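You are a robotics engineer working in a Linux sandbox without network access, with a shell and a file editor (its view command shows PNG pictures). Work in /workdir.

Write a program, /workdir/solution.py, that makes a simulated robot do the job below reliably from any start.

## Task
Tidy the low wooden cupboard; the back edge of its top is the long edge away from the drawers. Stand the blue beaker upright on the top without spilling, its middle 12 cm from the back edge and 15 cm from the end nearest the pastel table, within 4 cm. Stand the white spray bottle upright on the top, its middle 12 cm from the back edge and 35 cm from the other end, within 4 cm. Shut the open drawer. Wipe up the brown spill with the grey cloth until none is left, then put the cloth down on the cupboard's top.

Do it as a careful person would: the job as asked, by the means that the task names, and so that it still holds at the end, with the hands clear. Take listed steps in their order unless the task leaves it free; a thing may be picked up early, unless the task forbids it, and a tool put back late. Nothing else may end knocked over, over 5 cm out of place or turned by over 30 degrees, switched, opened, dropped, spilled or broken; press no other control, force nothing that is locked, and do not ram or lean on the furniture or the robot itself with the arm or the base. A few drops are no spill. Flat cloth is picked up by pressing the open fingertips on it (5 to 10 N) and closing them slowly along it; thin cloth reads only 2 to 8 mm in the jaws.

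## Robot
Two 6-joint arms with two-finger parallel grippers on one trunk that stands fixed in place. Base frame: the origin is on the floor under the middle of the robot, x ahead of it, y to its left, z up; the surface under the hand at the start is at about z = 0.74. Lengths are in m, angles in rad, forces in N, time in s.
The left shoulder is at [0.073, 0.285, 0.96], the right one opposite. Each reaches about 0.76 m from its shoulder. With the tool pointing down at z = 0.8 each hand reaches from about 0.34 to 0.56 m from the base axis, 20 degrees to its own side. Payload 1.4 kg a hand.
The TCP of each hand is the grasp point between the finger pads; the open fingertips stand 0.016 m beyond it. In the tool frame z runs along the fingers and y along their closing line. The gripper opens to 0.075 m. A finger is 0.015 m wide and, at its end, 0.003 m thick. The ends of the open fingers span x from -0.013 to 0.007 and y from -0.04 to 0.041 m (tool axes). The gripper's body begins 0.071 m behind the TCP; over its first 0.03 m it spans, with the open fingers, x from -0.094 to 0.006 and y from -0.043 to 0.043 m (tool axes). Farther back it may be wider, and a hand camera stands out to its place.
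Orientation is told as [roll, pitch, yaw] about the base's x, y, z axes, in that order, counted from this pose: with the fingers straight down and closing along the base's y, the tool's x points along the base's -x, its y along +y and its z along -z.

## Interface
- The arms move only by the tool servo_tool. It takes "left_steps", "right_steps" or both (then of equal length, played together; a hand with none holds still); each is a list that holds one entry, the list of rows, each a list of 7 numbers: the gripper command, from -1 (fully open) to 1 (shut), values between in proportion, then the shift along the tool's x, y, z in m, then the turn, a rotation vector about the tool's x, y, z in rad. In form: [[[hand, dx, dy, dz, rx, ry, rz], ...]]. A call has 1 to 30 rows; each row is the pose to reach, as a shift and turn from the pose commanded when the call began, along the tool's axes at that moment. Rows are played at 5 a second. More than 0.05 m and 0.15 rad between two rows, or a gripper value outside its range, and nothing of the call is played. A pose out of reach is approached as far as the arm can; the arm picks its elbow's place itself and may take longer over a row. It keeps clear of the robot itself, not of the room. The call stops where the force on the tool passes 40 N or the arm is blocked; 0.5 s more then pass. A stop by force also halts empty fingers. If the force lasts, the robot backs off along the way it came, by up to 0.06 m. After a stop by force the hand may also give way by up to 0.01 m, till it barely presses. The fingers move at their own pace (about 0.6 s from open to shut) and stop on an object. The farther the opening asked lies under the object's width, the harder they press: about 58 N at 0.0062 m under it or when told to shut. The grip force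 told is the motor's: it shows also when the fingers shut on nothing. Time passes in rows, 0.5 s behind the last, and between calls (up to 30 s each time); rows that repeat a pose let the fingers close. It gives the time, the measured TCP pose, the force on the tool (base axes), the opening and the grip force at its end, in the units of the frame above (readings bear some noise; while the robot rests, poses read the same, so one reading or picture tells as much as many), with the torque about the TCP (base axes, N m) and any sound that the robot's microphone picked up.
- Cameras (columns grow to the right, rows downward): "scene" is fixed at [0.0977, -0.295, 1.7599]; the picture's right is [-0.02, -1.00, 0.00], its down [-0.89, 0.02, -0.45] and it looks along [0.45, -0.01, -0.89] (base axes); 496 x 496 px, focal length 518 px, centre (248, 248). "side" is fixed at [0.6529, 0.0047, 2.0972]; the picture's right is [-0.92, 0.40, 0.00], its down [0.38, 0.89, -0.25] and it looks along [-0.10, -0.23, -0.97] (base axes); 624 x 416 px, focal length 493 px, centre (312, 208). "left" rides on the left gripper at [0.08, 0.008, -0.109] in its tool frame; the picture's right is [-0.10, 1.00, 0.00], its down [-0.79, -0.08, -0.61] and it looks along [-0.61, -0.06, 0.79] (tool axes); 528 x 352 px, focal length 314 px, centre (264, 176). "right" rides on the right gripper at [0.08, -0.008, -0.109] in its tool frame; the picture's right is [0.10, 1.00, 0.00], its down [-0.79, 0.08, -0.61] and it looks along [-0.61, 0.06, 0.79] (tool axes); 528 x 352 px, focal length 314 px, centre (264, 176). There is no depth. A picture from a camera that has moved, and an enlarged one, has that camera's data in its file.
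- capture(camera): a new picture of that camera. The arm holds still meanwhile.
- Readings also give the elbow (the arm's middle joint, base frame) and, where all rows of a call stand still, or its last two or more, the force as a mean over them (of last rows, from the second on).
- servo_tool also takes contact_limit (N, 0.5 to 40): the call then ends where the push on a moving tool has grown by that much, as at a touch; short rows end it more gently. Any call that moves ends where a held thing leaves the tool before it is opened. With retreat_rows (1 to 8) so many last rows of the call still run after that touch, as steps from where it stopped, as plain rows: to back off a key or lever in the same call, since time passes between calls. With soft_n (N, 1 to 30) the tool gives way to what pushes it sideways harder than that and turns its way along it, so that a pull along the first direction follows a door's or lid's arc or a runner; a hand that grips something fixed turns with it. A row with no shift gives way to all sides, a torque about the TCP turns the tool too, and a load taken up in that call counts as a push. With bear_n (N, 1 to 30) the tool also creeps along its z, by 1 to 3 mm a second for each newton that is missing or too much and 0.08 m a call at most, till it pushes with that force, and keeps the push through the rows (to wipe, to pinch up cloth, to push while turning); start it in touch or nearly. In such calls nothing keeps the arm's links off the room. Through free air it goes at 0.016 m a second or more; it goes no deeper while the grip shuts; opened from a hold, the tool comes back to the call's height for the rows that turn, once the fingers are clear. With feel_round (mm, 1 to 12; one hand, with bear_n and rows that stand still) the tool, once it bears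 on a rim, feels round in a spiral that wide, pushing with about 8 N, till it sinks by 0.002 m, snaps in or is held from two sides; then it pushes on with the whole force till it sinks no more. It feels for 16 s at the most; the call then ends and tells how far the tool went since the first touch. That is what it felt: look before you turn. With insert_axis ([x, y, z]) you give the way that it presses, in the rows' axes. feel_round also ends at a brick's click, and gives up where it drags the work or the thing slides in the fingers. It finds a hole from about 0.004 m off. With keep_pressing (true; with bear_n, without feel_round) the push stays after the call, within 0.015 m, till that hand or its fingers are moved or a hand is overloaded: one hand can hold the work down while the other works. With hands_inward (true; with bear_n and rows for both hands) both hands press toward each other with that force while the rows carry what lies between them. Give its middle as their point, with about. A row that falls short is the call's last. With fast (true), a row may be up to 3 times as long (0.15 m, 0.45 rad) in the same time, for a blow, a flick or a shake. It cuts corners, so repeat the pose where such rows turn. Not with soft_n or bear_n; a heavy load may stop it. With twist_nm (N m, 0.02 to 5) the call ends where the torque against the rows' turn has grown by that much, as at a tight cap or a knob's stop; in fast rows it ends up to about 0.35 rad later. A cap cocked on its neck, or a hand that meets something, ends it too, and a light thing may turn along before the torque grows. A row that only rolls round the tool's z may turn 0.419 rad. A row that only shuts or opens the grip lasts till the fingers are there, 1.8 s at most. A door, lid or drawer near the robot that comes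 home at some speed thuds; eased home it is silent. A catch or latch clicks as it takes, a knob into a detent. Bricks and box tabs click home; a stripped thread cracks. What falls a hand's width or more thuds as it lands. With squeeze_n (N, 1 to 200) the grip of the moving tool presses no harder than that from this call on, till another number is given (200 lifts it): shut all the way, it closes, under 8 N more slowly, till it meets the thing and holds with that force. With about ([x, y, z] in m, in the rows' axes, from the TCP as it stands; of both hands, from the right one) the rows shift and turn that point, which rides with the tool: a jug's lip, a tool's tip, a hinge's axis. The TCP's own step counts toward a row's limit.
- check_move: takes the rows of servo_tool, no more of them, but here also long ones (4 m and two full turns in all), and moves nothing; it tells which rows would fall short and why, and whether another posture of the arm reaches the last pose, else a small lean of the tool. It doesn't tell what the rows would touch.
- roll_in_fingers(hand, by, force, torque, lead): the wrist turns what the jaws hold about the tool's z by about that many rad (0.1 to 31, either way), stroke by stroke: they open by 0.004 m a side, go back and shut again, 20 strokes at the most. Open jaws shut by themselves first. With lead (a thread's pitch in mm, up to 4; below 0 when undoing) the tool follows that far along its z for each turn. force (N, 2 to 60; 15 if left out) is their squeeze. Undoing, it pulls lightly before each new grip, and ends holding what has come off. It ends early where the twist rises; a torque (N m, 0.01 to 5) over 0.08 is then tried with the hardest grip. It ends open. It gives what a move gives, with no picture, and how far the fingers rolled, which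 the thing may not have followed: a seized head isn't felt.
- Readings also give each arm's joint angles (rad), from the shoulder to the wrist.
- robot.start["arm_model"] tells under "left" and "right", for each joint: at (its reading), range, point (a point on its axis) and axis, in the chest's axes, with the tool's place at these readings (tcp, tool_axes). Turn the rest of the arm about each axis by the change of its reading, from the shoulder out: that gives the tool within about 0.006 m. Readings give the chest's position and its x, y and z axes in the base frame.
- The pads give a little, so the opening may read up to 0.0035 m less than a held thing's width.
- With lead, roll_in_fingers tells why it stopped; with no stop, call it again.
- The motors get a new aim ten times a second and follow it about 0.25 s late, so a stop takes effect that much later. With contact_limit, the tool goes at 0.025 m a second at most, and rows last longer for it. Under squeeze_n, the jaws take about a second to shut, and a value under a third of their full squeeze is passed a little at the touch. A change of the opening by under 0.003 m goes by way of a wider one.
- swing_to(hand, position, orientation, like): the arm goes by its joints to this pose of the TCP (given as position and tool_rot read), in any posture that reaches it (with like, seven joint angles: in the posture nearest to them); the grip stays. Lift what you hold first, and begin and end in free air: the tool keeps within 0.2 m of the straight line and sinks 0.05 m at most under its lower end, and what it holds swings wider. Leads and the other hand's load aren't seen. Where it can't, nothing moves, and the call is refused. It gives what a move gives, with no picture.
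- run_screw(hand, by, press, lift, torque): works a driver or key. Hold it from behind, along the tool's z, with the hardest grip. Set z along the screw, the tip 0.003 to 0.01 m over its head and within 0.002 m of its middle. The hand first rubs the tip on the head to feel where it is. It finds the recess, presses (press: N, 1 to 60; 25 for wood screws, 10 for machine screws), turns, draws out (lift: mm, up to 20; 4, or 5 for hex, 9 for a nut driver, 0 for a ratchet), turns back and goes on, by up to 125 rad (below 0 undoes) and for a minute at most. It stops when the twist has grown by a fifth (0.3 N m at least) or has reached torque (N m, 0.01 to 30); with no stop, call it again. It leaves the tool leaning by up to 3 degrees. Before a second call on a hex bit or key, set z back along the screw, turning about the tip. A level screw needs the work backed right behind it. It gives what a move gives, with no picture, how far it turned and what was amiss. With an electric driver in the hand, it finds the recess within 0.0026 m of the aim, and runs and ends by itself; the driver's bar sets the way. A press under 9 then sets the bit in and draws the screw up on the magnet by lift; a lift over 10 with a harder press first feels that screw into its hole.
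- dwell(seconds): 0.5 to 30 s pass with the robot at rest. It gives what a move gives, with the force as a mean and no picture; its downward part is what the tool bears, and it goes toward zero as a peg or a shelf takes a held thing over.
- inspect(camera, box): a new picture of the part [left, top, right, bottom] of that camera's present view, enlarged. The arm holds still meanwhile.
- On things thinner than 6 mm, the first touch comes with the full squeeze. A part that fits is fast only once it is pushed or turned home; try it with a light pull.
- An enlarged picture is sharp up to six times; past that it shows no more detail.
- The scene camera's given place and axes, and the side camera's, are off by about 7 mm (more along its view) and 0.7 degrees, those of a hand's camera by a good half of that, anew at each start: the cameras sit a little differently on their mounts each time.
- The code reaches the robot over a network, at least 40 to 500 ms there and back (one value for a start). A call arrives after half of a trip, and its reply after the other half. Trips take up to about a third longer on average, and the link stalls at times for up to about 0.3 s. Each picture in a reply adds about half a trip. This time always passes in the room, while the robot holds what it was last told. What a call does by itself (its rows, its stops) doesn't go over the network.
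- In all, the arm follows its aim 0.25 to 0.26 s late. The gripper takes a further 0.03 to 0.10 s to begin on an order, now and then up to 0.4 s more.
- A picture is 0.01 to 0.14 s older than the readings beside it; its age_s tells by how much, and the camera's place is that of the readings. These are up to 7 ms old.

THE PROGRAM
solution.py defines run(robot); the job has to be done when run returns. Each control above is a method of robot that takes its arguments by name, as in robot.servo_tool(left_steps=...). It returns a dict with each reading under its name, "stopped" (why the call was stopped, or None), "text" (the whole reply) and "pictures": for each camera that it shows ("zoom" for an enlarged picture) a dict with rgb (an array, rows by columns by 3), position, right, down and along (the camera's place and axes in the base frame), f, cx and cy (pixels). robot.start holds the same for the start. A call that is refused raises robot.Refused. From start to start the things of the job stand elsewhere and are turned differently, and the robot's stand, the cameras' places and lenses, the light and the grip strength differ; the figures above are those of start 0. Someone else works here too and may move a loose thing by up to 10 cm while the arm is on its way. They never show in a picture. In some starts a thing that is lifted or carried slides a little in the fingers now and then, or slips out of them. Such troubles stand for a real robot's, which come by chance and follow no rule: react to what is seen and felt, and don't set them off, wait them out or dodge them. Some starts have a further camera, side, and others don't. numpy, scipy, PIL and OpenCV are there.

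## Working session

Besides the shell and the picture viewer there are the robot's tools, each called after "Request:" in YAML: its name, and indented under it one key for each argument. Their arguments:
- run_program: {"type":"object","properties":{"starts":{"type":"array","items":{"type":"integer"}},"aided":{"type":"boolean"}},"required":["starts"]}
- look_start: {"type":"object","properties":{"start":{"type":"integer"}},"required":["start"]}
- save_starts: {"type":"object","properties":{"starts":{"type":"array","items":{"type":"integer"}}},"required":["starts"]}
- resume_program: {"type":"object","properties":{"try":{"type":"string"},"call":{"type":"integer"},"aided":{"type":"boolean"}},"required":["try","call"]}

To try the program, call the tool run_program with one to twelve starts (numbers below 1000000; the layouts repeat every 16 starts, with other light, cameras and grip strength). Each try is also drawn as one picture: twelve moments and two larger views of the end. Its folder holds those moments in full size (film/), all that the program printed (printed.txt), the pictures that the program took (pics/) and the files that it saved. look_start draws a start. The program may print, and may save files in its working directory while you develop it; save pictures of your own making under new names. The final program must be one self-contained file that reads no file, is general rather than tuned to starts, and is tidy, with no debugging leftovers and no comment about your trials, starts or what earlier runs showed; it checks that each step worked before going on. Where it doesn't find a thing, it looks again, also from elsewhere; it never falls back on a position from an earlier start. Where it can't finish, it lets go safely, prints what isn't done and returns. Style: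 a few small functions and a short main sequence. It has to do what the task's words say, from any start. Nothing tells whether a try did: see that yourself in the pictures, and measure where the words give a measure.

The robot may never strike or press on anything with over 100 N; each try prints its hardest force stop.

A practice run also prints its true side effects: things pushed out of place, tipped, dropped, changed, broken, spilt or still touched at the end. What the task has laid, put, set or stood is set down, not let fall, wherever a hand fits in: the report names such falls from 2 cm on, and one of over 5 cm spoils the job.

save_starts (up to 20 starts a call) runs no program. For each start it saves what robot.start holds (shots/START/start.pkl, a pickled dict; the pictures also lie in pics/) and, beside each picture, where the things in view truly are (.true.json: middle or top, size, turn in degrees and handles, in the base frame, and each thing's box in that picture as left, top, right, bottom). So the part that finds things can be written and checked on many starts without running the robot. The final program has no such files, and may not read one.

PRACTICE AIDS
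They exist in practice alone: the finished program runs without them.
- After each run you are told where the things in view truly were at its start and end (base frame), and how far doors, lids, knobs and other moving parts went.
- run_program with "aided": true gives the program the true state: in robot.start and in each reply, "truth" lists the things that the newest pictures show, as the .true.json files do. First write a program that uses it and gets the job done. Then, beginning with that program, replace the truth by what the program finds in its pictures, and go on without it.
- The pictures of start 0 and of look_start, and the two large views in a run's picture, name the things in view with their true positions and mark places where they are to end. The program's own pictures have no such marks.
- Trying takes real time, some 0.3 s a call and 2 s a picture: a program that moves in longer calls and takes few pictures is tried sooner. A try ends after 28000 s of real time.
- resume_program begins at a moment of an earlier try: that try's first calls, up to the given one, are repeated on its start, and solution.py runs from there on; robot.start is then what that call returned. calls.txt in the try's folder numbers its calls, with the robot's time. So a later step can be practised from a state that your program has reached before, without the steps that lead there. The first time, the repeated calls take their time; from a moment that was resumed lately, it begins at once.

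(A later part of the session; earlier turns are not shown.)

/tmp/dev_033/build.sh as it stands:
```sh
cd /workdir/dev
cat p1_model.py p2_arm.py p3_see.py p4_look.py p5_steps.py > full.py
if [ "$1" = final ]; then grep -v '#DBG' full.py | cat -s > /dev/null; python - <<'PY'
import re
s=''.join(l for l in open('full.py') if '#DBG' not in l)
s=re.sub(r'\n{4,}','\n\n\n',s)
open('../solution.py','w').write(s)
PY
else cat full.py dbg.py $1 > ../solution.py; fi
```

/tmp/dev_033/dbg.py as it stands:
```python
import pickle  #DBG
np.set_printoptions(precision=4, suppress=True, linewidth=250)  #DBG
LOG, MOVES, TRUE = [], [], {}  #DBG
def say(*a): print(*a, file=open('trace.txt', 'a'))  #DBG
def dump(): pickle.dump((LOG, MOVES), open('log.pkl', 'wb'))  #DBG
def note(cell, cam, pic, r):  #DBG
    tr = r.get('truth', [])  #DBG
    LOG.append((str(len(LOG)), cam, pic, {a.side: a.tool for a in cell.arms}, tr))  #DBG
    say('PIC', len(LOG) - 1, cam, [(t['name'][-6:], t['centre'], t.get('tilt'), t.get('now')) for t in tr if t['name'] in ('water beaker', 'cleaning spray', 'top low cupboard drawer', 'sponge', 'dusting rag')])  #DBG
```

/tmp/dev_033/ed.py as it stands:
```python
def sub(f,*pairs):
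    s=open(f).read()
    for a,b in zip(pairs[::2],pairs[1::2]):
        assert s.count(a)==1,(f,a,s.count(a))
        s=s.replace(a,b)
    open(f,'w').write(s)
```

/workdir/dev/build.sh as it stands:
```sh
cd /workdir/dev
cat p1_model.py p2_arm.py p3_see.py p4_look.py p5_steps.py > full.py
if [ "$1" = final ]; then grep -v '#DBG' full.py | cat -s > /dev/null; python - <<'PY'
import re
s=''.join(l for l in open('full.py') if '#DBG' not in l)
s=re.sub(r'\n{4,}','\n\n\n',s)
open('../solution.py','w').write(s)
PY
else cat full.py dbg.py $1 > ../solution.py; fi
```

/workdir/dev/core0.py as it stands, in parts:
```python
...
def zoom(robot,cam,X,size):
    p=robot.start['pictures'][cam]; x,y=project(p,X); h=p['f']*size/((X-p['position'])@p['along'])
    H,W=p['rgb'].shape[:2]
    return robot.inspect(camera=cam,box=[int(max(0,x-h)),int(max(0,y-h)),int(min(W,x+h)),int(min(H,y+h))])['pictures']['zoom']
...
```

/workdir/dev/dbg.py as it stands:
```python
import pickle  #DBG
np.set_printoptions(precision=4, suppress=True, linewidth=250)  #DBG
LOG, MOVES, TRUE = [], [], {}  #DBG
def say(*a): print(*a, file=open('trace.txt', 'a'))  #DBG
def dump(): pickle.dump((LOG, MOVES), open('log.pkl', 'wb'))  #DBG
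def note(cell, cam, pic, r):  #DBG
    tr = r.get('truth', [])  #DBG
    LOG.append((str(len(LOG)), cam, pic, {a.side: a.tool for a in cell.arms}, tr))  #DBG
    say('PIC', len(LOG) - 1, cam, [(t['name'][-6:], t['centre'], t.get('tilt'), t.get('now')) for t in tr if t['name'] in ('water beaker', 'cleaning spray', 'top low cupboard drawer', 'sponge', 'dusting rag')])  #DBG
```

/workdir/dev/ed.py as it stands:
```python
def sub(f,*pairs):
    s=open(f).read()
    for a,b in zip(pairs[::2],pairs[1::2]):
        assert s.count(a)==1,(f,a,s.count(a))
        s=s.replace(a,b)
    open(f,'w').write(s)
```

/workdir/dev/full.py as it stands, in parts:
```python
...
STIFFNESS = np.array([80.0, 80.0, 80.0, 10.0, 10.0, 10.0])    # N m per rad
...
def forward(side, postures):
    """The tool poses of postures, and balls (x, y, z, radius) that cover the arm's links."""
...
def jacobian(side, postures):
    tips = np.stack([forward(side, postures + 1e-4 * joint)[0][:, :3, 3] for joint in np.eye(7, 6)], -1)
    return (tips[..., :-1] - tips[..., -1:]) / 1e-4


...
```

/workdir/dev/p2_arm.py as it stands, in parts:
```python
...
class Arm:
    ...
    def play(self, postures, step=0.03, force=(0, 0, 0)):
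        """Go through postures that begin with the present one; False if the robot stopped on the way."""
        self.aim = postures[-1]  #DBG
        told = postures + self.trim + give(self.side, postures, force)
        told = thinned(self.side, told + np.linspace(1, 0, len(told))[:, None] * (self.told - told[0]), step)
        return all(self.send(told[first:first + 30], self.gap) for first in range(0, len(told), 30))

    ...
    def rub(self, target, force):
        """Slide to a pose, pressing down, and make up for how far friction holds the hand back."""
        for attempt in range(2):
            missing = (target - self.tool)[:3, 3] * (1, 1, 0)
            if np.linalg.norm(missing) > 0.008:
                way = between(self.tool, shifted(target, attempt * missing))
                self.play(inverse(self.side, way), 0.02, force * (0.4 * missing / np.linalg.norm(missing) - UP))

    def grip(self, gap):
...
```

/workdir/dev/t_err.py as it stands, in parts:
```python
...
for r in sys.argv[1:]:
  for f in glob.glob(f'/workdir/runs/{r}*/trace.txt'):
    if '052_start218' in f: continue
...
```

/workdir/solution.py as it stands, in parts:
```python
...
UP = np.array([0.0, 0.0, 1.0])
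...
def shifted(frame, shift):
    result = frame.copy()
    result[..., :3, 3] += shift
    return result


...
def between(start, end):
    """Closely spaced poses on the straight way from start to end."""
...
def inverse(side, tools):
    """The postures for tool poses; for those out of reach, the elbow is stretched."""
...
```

View /workdir/dev/v.png

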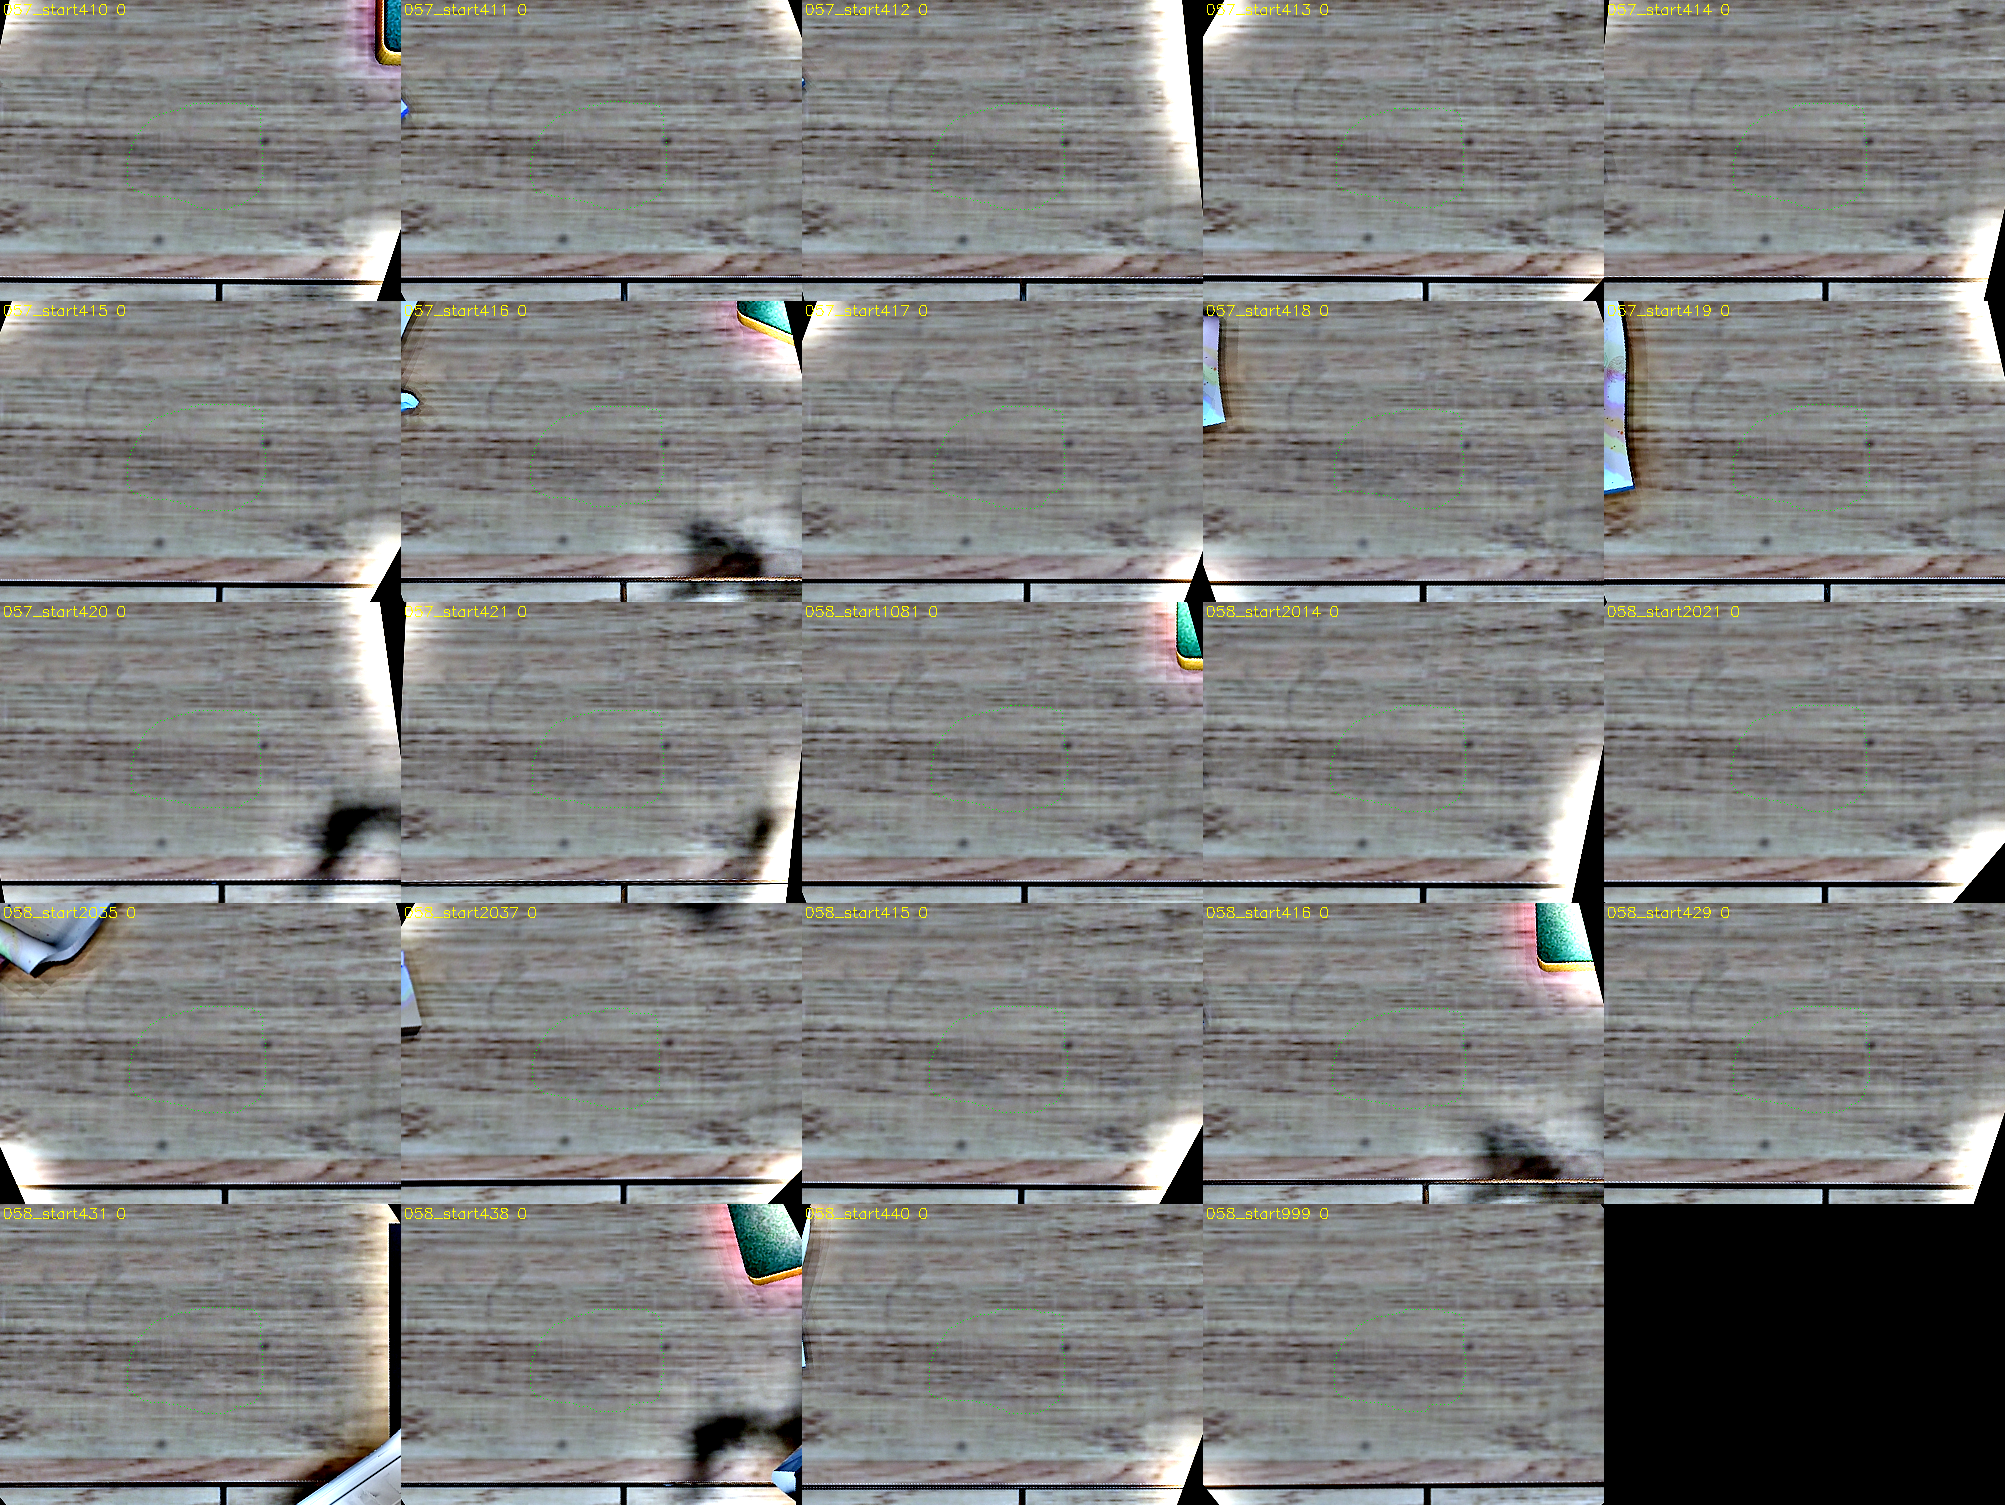

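```bash
cd /workdir/dev; export OMP_NUM_THREADS=1; awk '/plan wipe/,0' ../runs/058_start999/trace.txt | cut -c1-200 | head -70; grep -H 'passed its limit' ../runs/0[45]*/trace.txt | cut -c9-120; grep -h 'plan wipe' ../runs/056*/trace.txt ../runs/058*/trace.txt | awk '$4>-0.3' | cut -c1-100; python - <<'EOF'
import cv2,glob,numpy as np
ims=[]
for r in ('058_start438','058_start416'):
    sc=sorted(glob.glob(f'/workdir/runs/{r}/pics/*scene.png')); z=sorted(glob.glob(f'/workdir/runs/{r}/pics/*zoom.png'))
    ims.append(np.hstack([cv2.resize(cv2.imread(f),(560,560)) for f in (sc[1],sc[-1],z[-1])]))
cv2.imwrite('v.png',np.vstack(ims))
EOF
```

```text
plan wipe left -0.0052 [ 0.0124 -0.6487  0.2915  0.1253  0.6899  0.5268] trunk 0.035 standing [0.131 0.131 0.172 0.192 0.097 0.071 0.107 0.107] slack [1.03 1.03 0.26 0.67 0.98 0.63 0.53 0.53] elbow [1
plan wipe right -4.6561 [0.0002 0.901  0.0068 0.2523 0.0005 0.2532] trunk -1.2 standing [-1.2 -1.2 -1.2 -1.2 -1.2 -1.2 -1.2 -1.2] slack [-0.2 -0.2 -0.2 -0.2 -0.2 -0.2 -0.2 -0.2] elbow [0.24 0.24 0.24 
PIC 28 scene []
    l 24 t 195.0 [0.2461, 0.5964, 0.825] err [-2.  2.  5.] F [-0.9, -3.3, 0.9] gap 0.0746 q [ 1.02  0.48  1.85  0.69  0.05 -0.28] lag [  4. -12.  -2.   9.   8.  18.]   
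PIC 29 scene []
bare 0.0
    l 2 t 196.7 [0.2484, 0.6024, 0.7925] err [-0.  8.  7.] F [0.0, -2.2, 2.5] gap 0.0746 q [ 1.03  0.56  1.88  0.57  0.04 -0.28] lag [  5.  -9. -19.   8.   6.  20.]   
    l 1 t 197.7 [0.2456, 0.5974, 0.7872] err [-3.  3.  2.] F [0.7, 2.1, 0.9] gap 0.0746 q [ 1.03  0.56  1.89  0.56  0.04 -0.29] lag [ 12. -11. -20.  12.  10.  27.]   
    l 2 t 199.0 [0.2458, 0.5964, 0.7753] err [-3.  2.  1.] F [-2.5, -3.4, 2.5] gap 0.0746 q [ 1.03  0.59  1.9   0.52  0.04 -0.29] lag [ 10. -10. -17.  10.  11.  26.]   
    l 2 t 200.2 [0.2454, 0.5969, 0.7637] err [-3.  3.  1.] F [0.5, 1.1, 2.2] gap 0.0746 q [ 1.03  0.62  1.91  0.49  0.04 -0.29] lag [ 12. -11. -17.  11.  11.  24.]   
    l 2 t 201.4 [0.2455, 0.5969, 0.7611] err [-3.  3. 10.] F [-0.4, -1.1, 8.6] gap 0.0746 q [ 1.03  0.63  1.92  0.48  0.05 -0.29] lag [ 12. -34. -22.  39.  13.  24.]   
    l 2 t 202.6 [0.2452, 0.597, 0.7606] err [-3.  3. 14.] F [-0.3, -0.5, 12.5] gap 0.0746 q [ 1.03  0.63  1.92  0.48  0.05 -0.29] lag [ 12. -56. -29.  53.  11.  24.]   
    l 29 t 212.8 [0.2444, 0.5973, 0.7619] err [-4.  3.  1.] F [0.1, 1.2, 0.6] gap 0.0041 q [ 1.03  0.62  1.92  0.48  0.05 -0.3 ] lag [ 12. -11. -16.  12.  20.  20.]   
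    l 1 t 213.8 [0.244, 0.5975, 0.7618] err [-5.  3.  1.] F [0.3, 1.5, 2.3] gap 0.0041 q [ 1.03  0.63  1.92  0.48  0.05 -0.3 ] lag [ 12.  -9. -16.  12.  20.  20.]   
    l 14 t 217.4 [0.2941, 0.3878, 0.8041] err [-11.   3.  -7.] F [0.3, 1.4, 0.3] gap 0.0043 q [ 0.24 -0.01  2.64  0.11  0.33 -0.63] lag [29.  2.  9. -4.  1. 18.]   
    l 1 t 218.3 [0.2951, 0.3877, 0.7933] err [-10.   3.  -3.] F [-0.1, 1.1, 2.3] gap 0.0043 q [ 0.24  0.04  2.67  0.04  0.33 -0.63] lag [ 25. -16.   7.   8.   3.  18.]   
    l 1 t 219.4 [0.2989, 0.3839, 0.7924] err [-6. -1. -4.] F [0.5, 2.1, 1.1] gap 0.0043 q [ 0.22  0.05  2.66  0.03  0.34 -0.64] lag [ 19. -11.  20.  -0.   9.  17.]   
    l 1 t 220.4 [0.3034, 0.3851, 0.7948] err [-1.  1. -1.] F [-1.9, -0.9, 0.1] gap 0.0043 q [ 0.22  0.05  2.65  0.03  0.34 -0.64] lag [21. -9. 20. -4. 11. 16.]   
    l 2 t 221.7 [0.3087, 0.386, 0.7815] err [4. 1. 1.] F [0.9, 0.0, 3.6] gap 0.0043 q [ 0.22  0.12  2.66 -0.06  0.34 -0.63] lag [19. -7. 10. -8. 11. 17.]   
    l 2 t 222.9 [0.3085, 0.3858, 0.7694] err [4. 1. 0.] F [0.2, 0.6, 2.2] gap 0.0043 q [ 0.22  0.18  2.67 -0.14  0.34 -0.63] lag [19. -5. 11. -9. 11. 17.]   
    l 2 t 224.0 [0.3121, 0.3877, 0.7578] err [7. 3. 4.] F [-1.8, 0.0, 8.8] gap 0.0043 q [ 0.22  0.24  2.69 -0.24  0.34 -0.63] lag [ 19. -21.  12. -18.  16.  19.]   
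    l 2 t 225.2 [0.3252, 0.3948, 0.7556] err [20. 10. 13.] F [-5.4, -3.1, 14.7] gap 0.0043 q [ 0.22  0.29  2.69 -0.35  0.35 -0.62] lag [ 24. -41.   8. -57.  30.  28.]   
    l 7 t 227.4 [0.3935, 0.3064, 0.7574] err [ 1. 11.  2.] F [-5.3, 5.9, 8.8] gap 0.0043 q [-0.13  0.46  2.29  0.1   0.52 -0.99] lag [ 27. -30.  22.  -7. 116.  26.]   
    l 1 t 228.3 [0.395, 0.2944, 0.7576] err [ 3. 11.  2.] F [-1.5, 6.7, 8.8] gap 0.0043 q [-0.17  0.47  2.28  0.12  0.52 -1.03] lag [ 32. -30.  13. -31. 118.  23.]   
    l 3 t 229.7 [0.4052, 0.307, 0.7574] err [-6. -6.  2.] F [-8.6, -4.6, 13.7] gap 0.0043 q [-0.09  0.49  2.22  0.14  0.43 -0.93] lag [ -5. -44.  15.  36.  -0.  13.]   
    l 1 t 230.7 [0.4121, 0.3122, 0.7575] err [-5. -7.  2.] F [-8.4, -4.7, 14.3] gap 0.0043 q [-0.07  0.5   2.2   0.14  0.42 -0.91] lag [ -3. -43.  14.  37.  -7.  17.]   
    l 7 t 232.9 [0.338, 0.4024, 0.7569] err [15. -0.  1.] F [5.6, -2.5, 2.4] gap 0.0043 q [ 0.26  0.31  2.59 -0.24  0.3  -0.59] lag [  3. -14. -16. -99. -15.   0.]   
    l 2 t 234.1 [0.3194, 0.4043, 0.7567] err [11.  2.  1.] F [4.7, -0.7, 1.0] gap 0.0043 q [ 0.29  0.28  2.65 -0.26  0.3  -0.57] lag [  11.  -18.  -17. -113.    9.    1.]   
    l 4 t 235.7 [0.3321, 0.4134, 0.7567] err [-9. -7.  1.] F [-10.2, -7.3, 16.0] gap 0.0043 q [ 0.32  0.33  2.53 -0.14  0.27 -0.53] lag [ 13. -52.  34.  42.  -3.  22.]   
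    l 1 t 236.6 [0.3412, 0.4211, 0.7569] err [-10.  -7.   1.] F [-9.4, -6.2, 14.7] gap 0.0043 q [ 0.33  0.36  2.48 -0.12  0.27 -0.52] lag [ 13. -51.  33.  49.  -3.  22.]   
    l 7 t 238.8 [0.4287, 0.3417, 0.7566] err [-1. 10.  1.] F [-4.5, 4.3, 6.8] gap 0.0043 q [-0.01  0.55  2.15  0.1   0.47 -0.85] lag [ 31. -31.  21. -12. 101.  39.]   
    l 1 t 239.8 [0.4303, 0.3334, 0.7564] err [-0. 13.  1.] F [-2.1, 5.5, 8.6] gap 0.0043 q [-0.04  0.55  2.15  0.11  0.48 -0.88] lag [ 37. -34.  19. -46. 114.  36.]   
    l 3 t 241.2 [0.4393, 0.344, 0.7567] err [-9. -5.  1.] F [-10.4, -1.7, 12.5] gap 0.0043 q [ 0.01  0.58  2.07  0.17  0.42 -0.82] lag [-10. -44.  22.  40.  27.  14.]   
    l 1 t 242.2 [0.4474, 0.3482, 0.7568] err [-9. -7.  1.] F [-8.9, -3.5, 11.0] gap 0.0043 q [ 0.03  0.6   2.03  0.19  0.41 -0.8 ] lag [ -4. -46.  22.  52.  21.  16.]   
    l 8 t 244.6 [0.3716, 0.4398, 0.757] err [12.  1.  1.] F [5.4, -1.9, 2.6] gap 0.0043 q [ 0.35  0.42  2.4  -0.18  0.27 -0.5 ] lag [  3. -21. -12. -90. -14.   5.]   
    l 2 t 245.8 [0.3595, 0.4393, 0.7568] err [11.  2.  1.] F [6.2, 0.2, 1.9] gap 0.0043 q [ 0.36  0.4   2.45 -0.2   0.26 -0.49] lag [  11.  -22.  -22. -110.    3.   11.]   
    l 4 t 247.4 [0.3749, 0.4519, 0.7567] err [-3. -5.  1.] F [-8.2, -5.9, 12.1] gap 0.0043 q [ 0.39  0.46  2.32 -0.08  0.25 -0.46] lag [ 11. -39.  20.  31.  -2.  24.]   
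    l 7 t 249.6 [0.4664, 0.3747, 0.7564] err [0. 7. 1.] F [-6.7, 4.2, 7.0] gap 0.0043 q [ 0.09  0.64  1.98  0.14  0.42 -0.76] lag [ 32. -35.  18. -17.  81.  37.]   
    l 6 t 251.5 [0.4067, 0.2975, 0.7562] err [14.  2.  1.] F [7.4, 2.3, 3.1] gap 0.0043 q [-0.13  0.48  2.28  0.05  0.48 -0.99] lag [  26.  -22.   -5. -110.   80.   20.]   
    l 1 t 252.5 [0.3908, 0.2942, 0.7562] err [12.  1.  1.] F [6.3, 2.4, 3.9] gap 0.0043 q [-0.15  0.44  2.34  0.04  0.49 -1.  ] lag [  15.  -24.  -10. -117.   64.   18.]   
    l 2 t 253.7 [0.3884, 0.3063, 0.7562] err [13. -7.  1.] F [2.5, -5.1, 5.6] gap 0.0043 q [-0.1   0.43  2.37 -0.    0.43 -0.94] lag [  -2.  -22.  -12. -104.   -3.    3.]   
    l 1 t 254.7 [0.3761, 0.3147, 0.7564] err [14. -5.  1.] F [4.5, -3.3, 4.7] gap 0.0043 q [-0.07  0.39  2.43 -0.04  0.43 -0.92] lag [   4.  -23.  -11. -122.   10.   -1.]   
    l 7 t 256.8 [0.4432, 0.3723, 0.7566] err [ -6. -13.   1.] F [-9.8, -5.1, 12.4] gap 0.0043 q [ 0.12  0.58  2.06  0.13  0.34 -0.72] lag [ -6. -46.  20.  41. -21.  15.]   
    l 1 t 257.8 [0.4529, 0.3862, 0.7568] err [ -1. -12.   1.] F [-4.9, -4.7, 9.0] gap 0.0043 q [ 0.15  0.6   2.03  0.12  0.34 -0.69] lag [ -9. -45.  16.  11. -21.   5.]   
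    l 3 t 259.2 [0.4455, 0.3955, 0.7562] err [14. -8.  1.] F [4.8, -3.2, 6.0] gap 0.0043 q [ 0.18  0.57  2.12  0.    0.32 -0.67] lag [  -4.  -28.  -15. -101.  -26.   -5.]   
    l 1 t 260.2 [0.4303, 0.4059, 0.7565] err [14. -5.  1.] F [6.8, -2.4, 2.4] gap 0.0043 q [ 0.21  0.54  2.18 -0.04  0.32 -0.64] lag [  -2.  -26.  -15. -107.  -11.   -6.]   
    l 6 t 262.1 [0.3692, 0.3379, 0.7561] err [11.  7.  1.] F [4.3, 3.9, 3.7] gap 0.0043 q [-0.01  0.38  2.46 -0.08  0.45 -0.85] lag [  32.  -17.   -7. -116.   76.   35.]   
    l 1 t 263.1 [0.3595, 0.3307, 0.7558] err [13.  7.  0.] F [6.0, 3.5, 2.4] gap 0.0043 q [-0.04  0.36  2.5  -0.09  0.46 -0.88] lag [  29.  -12.   -9. -132.   72.   32.]   
    l 2 t 264.3 [0.353, 0.3456, 0.7564] err [13. -3.  1.] F [4.4, -3.0, 4.4] gap 0.0043 q [ 0.04  0.34  2.54 -0.13  0.4  -0.81] lag [   2.  -18.  -15. -101.   -1.    1.]   
    l 1 t 265.2 [0.3414, 0.3497, 0.7567] err [14. -2.  1.] F [6.1, -1.5, 2.2] gap 0.0043 q [ 0.06  0.3   2.59 -0.16  0.39 -0.79] lag [   8.  -16.  -21. -114.    9.    3.]   
    l 7 t 267.4 [0.3869, 0.3916, 0.7569] err [-27. -29.   1.] F [-11.7, -10.0, 24.0] gap 0.0043 q [ 0.23  0.48  2.22  0.14  0.24 -0.6 ] lag [-10. -72.  28. 160. -74.  15.]   
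    l 2 t 268.6 [0.4272, 0.4287, 0.757] err [-13. -22.   1.] F [-10.5, -6.6, 17.3] gap 0.0043 q [ 0.29  0.58  2.06  0.13  0.24 -0.55] lag [ -7. -61.  26.  90. -45.   9.]   
    l 4 t 270.2 [0.4128, 0.4382, 0.7563] err [17. -1.  1.] F [6.4, -1.4, 3.4] gap 0.0043 q [ 0.31  0.51  2.25 -0.12  0.28 -0.54] lag [   1.  -20.  -20. -127.   -7.    3.]   
    l 1 t 271.1 [0.3959, 0.4396, 0.7564] err [17. -0.  1.] F [5.0, -0.7, 3.6] gap 0.0043 q [ 0.32  0.48  2.32 -0.15  0.28 -0.52] lag [  -0.  -17.  -23. -130.    6.    3.]   
    l 5 t 272.9 [0.334, 0.3743, 0.7562] err [11.  8.  1.] F [4.3, 3.1, 2.9] gap 0.0043 q [ 0.14  0.3   2.62 -0.21  0.38 -0.7 ] lag [  33.  -11.  -12. -124.   58.   42.]   
    l 1 t 273.9 [0.3218, 0.366, 0.7563] err [11.  7.  1.] F [4.0, 3.6, 3.2] gap 0.0043 q [ 0.11  0.27  2.66 -0.21  0.39 -0.72] lag [  33.  -12.  -13. -128.   52.   39.]   
    l 2 t 275.0 [0.3147, 0.3844, 0.7567] err [10. -0.  1.] F [4.8, -3.6, 1.9] gap 0.0043 q [ 0.22  0.25  2.68 -0.24  0.32 -0.63] lag [ 13. -21.  -7. -90. -23.  14.]   
    l 1 t 276.0 [0.3052, 0.3849, 0.7567] err [10.  0.  1.] F [5.4, -1.6, 2.4] gap 0.0043 q [ 0.23  0.23  2.72 -0.26  0.32 -0.62] lag [  16.  -21.  -13. -111.    1.   14.]   
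    l 7 t 277.8 [0.3081, 0.3855, 0.7595] err [-70. -71.   4.] F [0.0, 0.3, 6.4] gap 0.0043 q [ 0.31  0.29  2.51  0.07  0.16 -0.53] lag [ -64. -206.  207.  186.  -85.  -44.]  stopped in row 6 (left han
    l 10 t 280.5 [0.3487, 0.4241, 0.765] err [-100. -104.    9.] F [0.7, 0.7, 2.9] gap 0.0043 q [ 0.43  0.56  2.03  0.5   0.07 -0.41] lag [ -44. -186.  173.  420. -139.  -15.]  stopped in row 10 (left
    l 1 t 281.5 [0.3537, 0.4259, 0.7617] err [ 5.  2. -3.] F [-5.3, -0.1, 4.7] gap 0.0043 q [ 0.41  0.56  2.03  0.47  0.09 -0.43] lag [  7.  -6.  20. -30.  32.   4.]   ['stops so far: 2, the hardest a
    l 21 t 286.4 [0.2634, 0.5983, 0.8102] err [15.  4. -0.] F [-0.6, -4.2, 2.0] gap 0.0043 q [ 1.    0.5   1.88  0.58  0.03 -0.3 ] lag [ -6. -23.  33. -65.   2.  14.]   ['stops so far: 2, the hardest 
    l 4 t 288.0 [0.2659, 0.604, 0.7766] err [17. 10.  4.] F [2.5, 3.5, 1.3] gap 0.0043 q [ 1.    0.59  1.9   0.47  0.03 -0.3 ] lag [ -4. -18.   4. -47.   2.  16.]   ['stops so far: 2, the hardest at 4
    l 2 t 289.2 [0.2606, 0.6014, 0.7741] err [12.  7.  1.] F [1.7, 0.0, 0.9] gap 0.0043 q [ 1.    0.6   1.9   0.48  0.03 -0.3 ] lag [-15. -16.  -2. -75.  -1.  12.]   ['stops so far: 2, the hardest at 
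    l 2 t 290.4 [0.253, 0.5974, 0.7729] err [4. 3. 0.] F [4.6, 3.2, 1.1] gap 0.0043 q [ 1.02  0.6   1.91  0.5   0.03 -0.3 ] lag [-15. -18.  -1. -85.  -7.   9.]   ['stops so far: 2, the hardest at 45 N
    l 1 t 291.4 [0.2532, 0.5972, 0.7729] err [ 0. -0.  0.] F [-0.3, -2.2, 2.6] gap 0.0043 q [ 1.02  0.6   1.91  0.5   0.03 -0.3 ] lag [-11. -16.   1. -68.  -3.  13.]   ['stops so far: 2, the hardest a
    l 1 t 292.7 [0.2487, 0.5954, 0.7718] err [-4. -2. -1.] F [0.4, 0.4, 1.6] gap 0.0749 q [ 1.02  0.6   1.91  0.5   0.03 -0.31] lag [ -5. -18.   8. -63.   2.   7.]   ['stops so far: 2, the hardest at 
    l 4 t 294.3 [0.2388, 0.5825, 0.8311] err [-10. -13. -11.] F [0.9, 0.1, -2.0] gap 0.0749 q [ 1.03  0.46  1.86  0.75  0.04 -0.32] lag [ -7. -10.  42. -64.   2.   5.]   ['stops so far: 2, the hardest
    l 15 t 298.1 [0.0012, 0.5468, 1.1515] err [-1. -0.  4.] F [1.7, 0.0, 1.8] gap 0.0749 q [ 1.79 -0.75  1.99  0.75  0.03 -0.02] lag [ -9.  -2.  -9.  -3.  26. -17.]   ['stops so far: 2, the hardest at
PIC 30 zoom []
044_start169/trace.txt:    l 2 t 222.8 [0.3886, 0.1803, 0.4554] err [ -9. -14.  -6.] F [-1.0, -0.9, 0.0] gap 0.0
049_start999/trace.txt:    l 1 t 161.8 [0.3688, 0.201, 0.4443] err [-9. -7. -8.] F [-0.2, -2.0, -3.0] gap 0.0 q 
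055_start224/trace.txt:    r 2 t 150.6 [0.3731, -0.0951, 0.4669] err [-15.   2.  -4.] F [-2.6, -2.8, 4.9] gap 0.
058_start999/trace.txt:    l 7 t 277.8 [0.3081, 0.3855, 0.7595] err [-70. -71.   4.] F [0.0, 0.3, 6.4] gap 0.004
058_start999/trace.txt:    l 10 t 280.5 [0.3487, 0.4241, 0.765] err [-100. -104.    9.] F [0.7, 0.7, 2.9] gap 0.
plan wipe left -0.0106 [ 0.0255 -1.6598  0.4226  0.2615  0.7638  0.5333] trunk 0.035 standing [0.124
plan wipe right -0.0131 [ 0.0489 -2.7576  0.0387  0.7083  0.9201  0.2246] trunk 0.113 standing [0.14
plan wipe right -0.0152 [ 0.0531  3.4537  0.0051  0.753  -0.7798  0.4968] trunk 0.109 standing [0.12
plan wipe right -0.004 [ 0.0101 -3.3187  0.0497  0.3035  0.597  -0.1643] trunk 0.035 standing [0.126
plan wipe right -0.0041 [ 0.0106  2.8538 -0.0216  0.3351  0.7137 -0.103 ] trunk 0.035 standing [0.12
plan wipe right -0.0063 [ 0.0024  2.6239 -0.0749  0.2641  0.932  -0.2   ] trunk 0.035 standing [0.13
plan wipe left -0.0056 [ 0.0045 -0.4998  0.2508  0.1515  0.6275  0.5818] trunk 0.035 standing [0.118
plan wipe right -0.0113 [ 0.0498  3.3838 -0.0586  0.6236  0.9704  0.161 ] trunk 0.114 standing [0.15
plan wipe left -0.0034 [ 0.     -0.6909 -0.4297  0.2118 -0.7836  0.0744] trunk 0.035 standing [0.096
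plan wipe left -0.0267 [ 0.0545 -3.6664 -0.0624  0.8086 -0.2545  0.9425] trunk 0.092 standing [0.197
plan wipe right -0.016 [ 0.0534 -2.721  -0.0177  0.7301 -0.9335  0.5213] trunk 0.103 standing [0.133
plan wipe right -0.0163 [ 0.0541  3.6241  0.0336  0.7677 -0.8457  0.479 ] trunk 0.106 standing [0.12
plan wipe right -0.0104 [0.0495 3.5873 0.0013 0.7297 0.3932 0.2387] trunk 0.108 standing [0.135 0.13
plan wipe left -0.0032 [0.0048 1.3664 0.3628 0.1536 0.6844 0.3519] trunk 0.036 standing [0.145 0.145
plan wipe right -0.0054 [ 0.0108  3.5516  0.0265  0.2686  0.802  -0.2   ] trunk 0.035 standing [0.14
plan wipe right -0.005 [ 0.0142  2.9325  0.0494  0.3116  0.8125 -0.1291] trunk 0.035 standing [0.114
plan wipe right -0.0141 [ 0.0562  3.4435 -0.0029  0.7501 -0.6163  0.4603] trunk 0.109 standing [0.12
plan wipe right -0.0029 [ 0.0097 -2.5586  0.042   0.3006 -0.0814 -0.1883] trunk 0.035 standing [0.12
plan wipe right -0.0064 [ 0.0095 -4.     -0.0013  0.2859  0.9391 -0.1997] trunk 0.035 standing [0.14
plan wipe left -0.0737 [ 0.0189  2.6897 -0.1628  0.8675 -0.2312  1.    ] trunk 0.068 standing [0.195
plan wipe right -0.0138 [ 0.027  -2.8291 -0.0223  0.481   1.1308  0.2233] trunk 0.097 standing [0.16
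plan wipe right -0.0053 [ 0.0077  3.2751  0.0014  0.3007  0.7673 -0.2   ] trunk 0.035 standing [0.12
plan wipe right -0.0039 [ 0.0115  3.2618 -0.0056  0.2978  0.4619 -0.2   ] trunk 0.035 standing [0.13
plan wipe right -0.0051 [ 0.006  -2.9566 -0.0014  0.2865  0.7439 -0.2   ] trunk 0.035 standing [0.14
plan wipe right -0.0129 [ 0.0413 -2.8813 -0.0052  0.692  -0.8086  0.5046] trunk 0.115 standing [0.15
plan wipe left -0.0052 [ 0.0124 -0.6487  0.2915  0.1253  0.6899  0.5268] trunk 0.035 standing [0.131
```

View /workdir/dev/v.png

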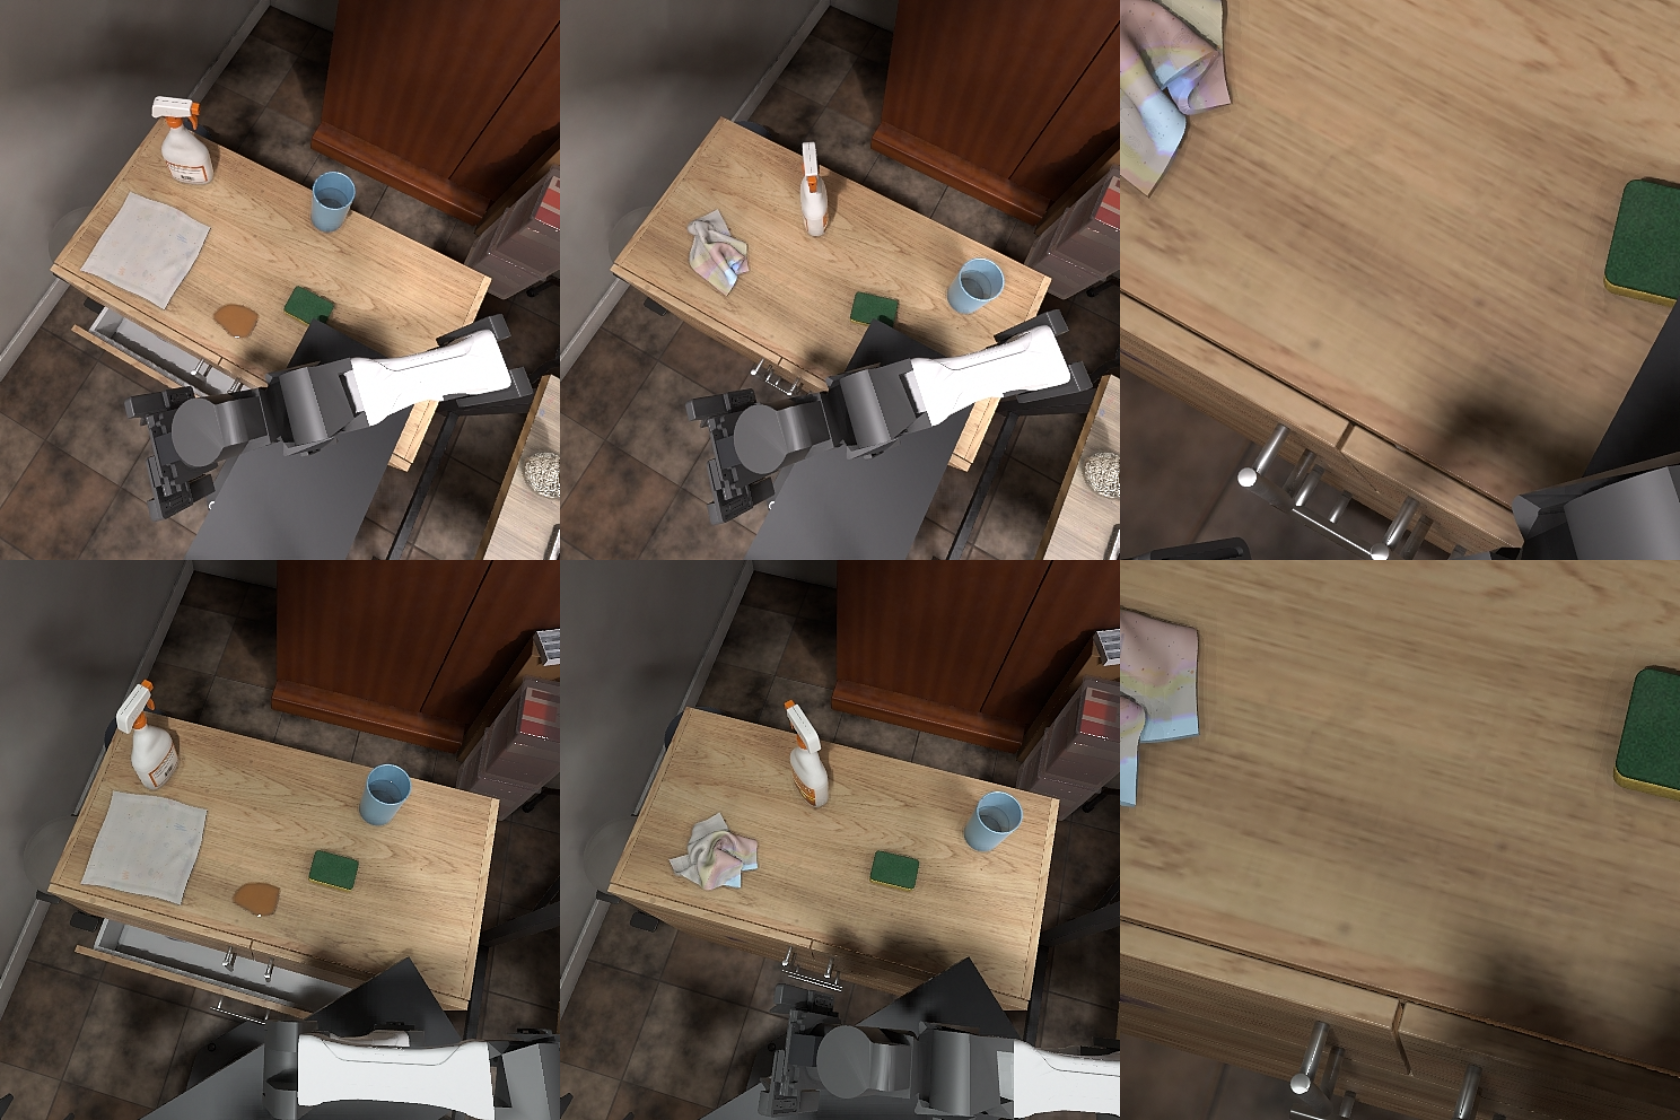

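```bash
cd /workdir/dev; export OMP_NUM_THREADS=1; cat > t_rub.py <<'EOF'
import sys,glob,re
exec(open('full.py').read()); exec(open('dbg.py').read())
R=[]
for f in sorted(sum([glob.glob(f'/workdir/runs/{r}*/trace.txt') for r in sys.argv[1:]],[])):
    t=open(f).read()
    if 'plan wipe' not in t: continue
    prev=None; rows=[]
    for l in t[t.index('plan wipe'):].split('\n'):
        m=re.match(r'\s+([lr]) (\d+) t (\S+) (\[.*?\]) err \[(.*?)\] F (\[.*?\]) gap (\S+) q \[(.*?)\] lag \[(.*?)\]',l)
        if not m: continue
        p=np.array(eval(m[4])); F=np.array(eval(m[6])); q=np.array(m[8].split(),float); lag=np.array(m[9].split(),float)/1000
        side={'l':'left','r':'right'}[m[1]]
        if prev is not None and float(m[7])<0.02 and abs(p[2]-prev[2])<0.004 and np.linalg.norm((p-prev)[:2])>0.04 and p[2]<0.785:
            a=(p-prev)*(1,1,0); a/=np.linalg.norm(a); J=jacobian(side,q[None])[0]; C=J/STIFFNESS@J.T
            rows.append((a@forward(side,q)[0][0,:3,2],(C@a)[2]/C[2,2],F[2],-F@a,C[2,2]*1000))
        prev=p
    rows=np.array(rows); R+=list(rows)
    if len(rows) and len(sys.argv)<3: print(f[14:28],len(rows),'Fz min/med/max',np.percentile(rows[:,2],(0,50,100)).round(),'coupling',rows[:,1].max().round(2))
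R=np.array(R)
for k,edges in ((0,np.arange(-0.9,1,0.2)),(1,np.arange(-1.5,1.6,0.25))):
    for lo,hi in zip(edges,edges[1:]):
        m=(R[:,k]>=lo)&(R[:,k]<hi)
        if m.sum(): print(k,round(lo,2),m.sum(),'Fz',np.percentile(R[m,2],(10,50,90,100)).round(1),'Ft',np.percentile(R[m,3],(10,50,90)).round(1),'lean',R[m,0].mean().round(2),'coupl',R[m,1].mean().round(2),'mm/N',R[m,4].mean().round(1))
EOF
python t_rub.py 055 056 058
```

```text
0 -0.7 18 Fz [2.8 4.4 6.3 6.6] Ft [4.4 5.2 6.2] lean -0.54 coupl -1.06 mm/N 2.1
0 -0.5 16 Fz [3.2 4.2 6.3 6.4] Ft [2.4 4.4 4.8] lean -0.44 coupl -0.78 mm/N 2.6
0 -0.3 73 Fz [2.9 6.1 7.4 8.9] Ft [2.5 5.6 8.8] lean -0.16 coupl -0.44 mm/N 2.1
0 -0.1 162 Fz [ 3.7  6.2  8.1 11.6] Ft [3.2 5.4 7.8] lean 0.0 coupl 0.02 mm/N 2.2
0 0.1 51 Fz [3.5 5.8 7.5 8.6] Ft [2.1 6.  9.9] lean 0.17 coupl 0.52 mm/N 2.4
0 0.3 27 Fz [ 4.   7.4 12.9 24. ] Ft [ 4.1  5.9 10.2] lean 0.44 coupl 0.89 mm/N 3.1
0 0.5 9 Fz [ 4.2  9.  10.7 11.9] Ft [4.3 6.  8.2] lean 0.53 coupl 0.93 mm/N 3.3
1 -1.5 7 Fz [3.2 4.4 6.3 6.4] Ft [4.7 5.2 5.9] lean -0.48 coupl -1.34 mm/N 1.8
1 -1.25 15 Fz [1.8 4.1 5.  5.9] Ft [4.6 5.8 6.4] lean -0.3 coupl -1.1 mm/N 2.1
1 -1.0 32 Fz [2.9 4.9 6.8 7.9] Ft [2.1 5.4 6.2] lean -0.18 coupl -0.88 mm/N 2.1
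1 -0.75 47 Fz [2.9 5.1 7.1 8.3] Ft [2.3 4.9 6.3] lean -0.13 coupl -0.61 mm/N 2.0
1 -0.5 47 Fz [2.7 5.6 7.1 7.4] Ft [2.9 4.3 6.3] lean -0.1 coupl -0.39 mm/N 2.2
1 -0.25 31 Fz [4.9 6.4 7.9 8.9] Ft [3.2 6.3 9.3] lean -0.11 coupl -0.15 mm/N 2.0
1 0.0 11 Fz [6.2 7.3 8.6 8.8] Ft [3.6 4.5 6.1] lean 0.03 coupl 0.15 mm/N 1.8
1 0.25 59 Fz [ 3.9  6.7  8.2 11.6] Ft [3.2 5.5 8.5] lean 0.09 coupl 0.4 mm/N 2.4
1 0.5 60 Fz [ 3.7  6.2  7.5 11.1] Ft [3.6 5.8 9.1] lean 0.14 coupl 0.64 mm/N 2.9
1 0.75 28 Fz [ 5.   6.8  9.1 10.8] Ft [2.8 6.  8.8] lean 0.13 coupl 0.84 mm/N 2.5
1 1.0 13 Fz [ 8.9 10.4 13.4 17.3] Ft [ 6.2  7.1 10.6] lean 0.48 coupl 1.12 mm/N 2.7
1 1.25 4 Fz [ 8.  10.2 20.5 24. ] Ft [ 4.5  5.6 12.8] lean 0.43 coupl 1.33 mm/N 2.2
```

```bash
cd /workdir/dev; export OMP_NUM_THREADS=1; python - <<'EOF'
from ed import sub
sub('p2_arm.py','''                way = between(self.tool, shifted(target, attempt * missing))
                self.play(inverse(self.side, way), 0.02, force * (0.4 * missing / np.linalg.norm(missing) - UP))
''','''                way, ahead = between(self.tool, shifted(target, attempt * missing)), missing / np.linalg.norm(missing)
                share = np.interp(ahead @ target[:3, 2], (0.2, 0.45), (1, 0.4))    # fingers that point ahead dig in
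                self.play(inverse(self.side, way), 0.02, share * force * (0.4 * ahead - UP))
''')
EOF
bash build.sh; python -m py_compile ../solution.py
```

```text
(no output)
```

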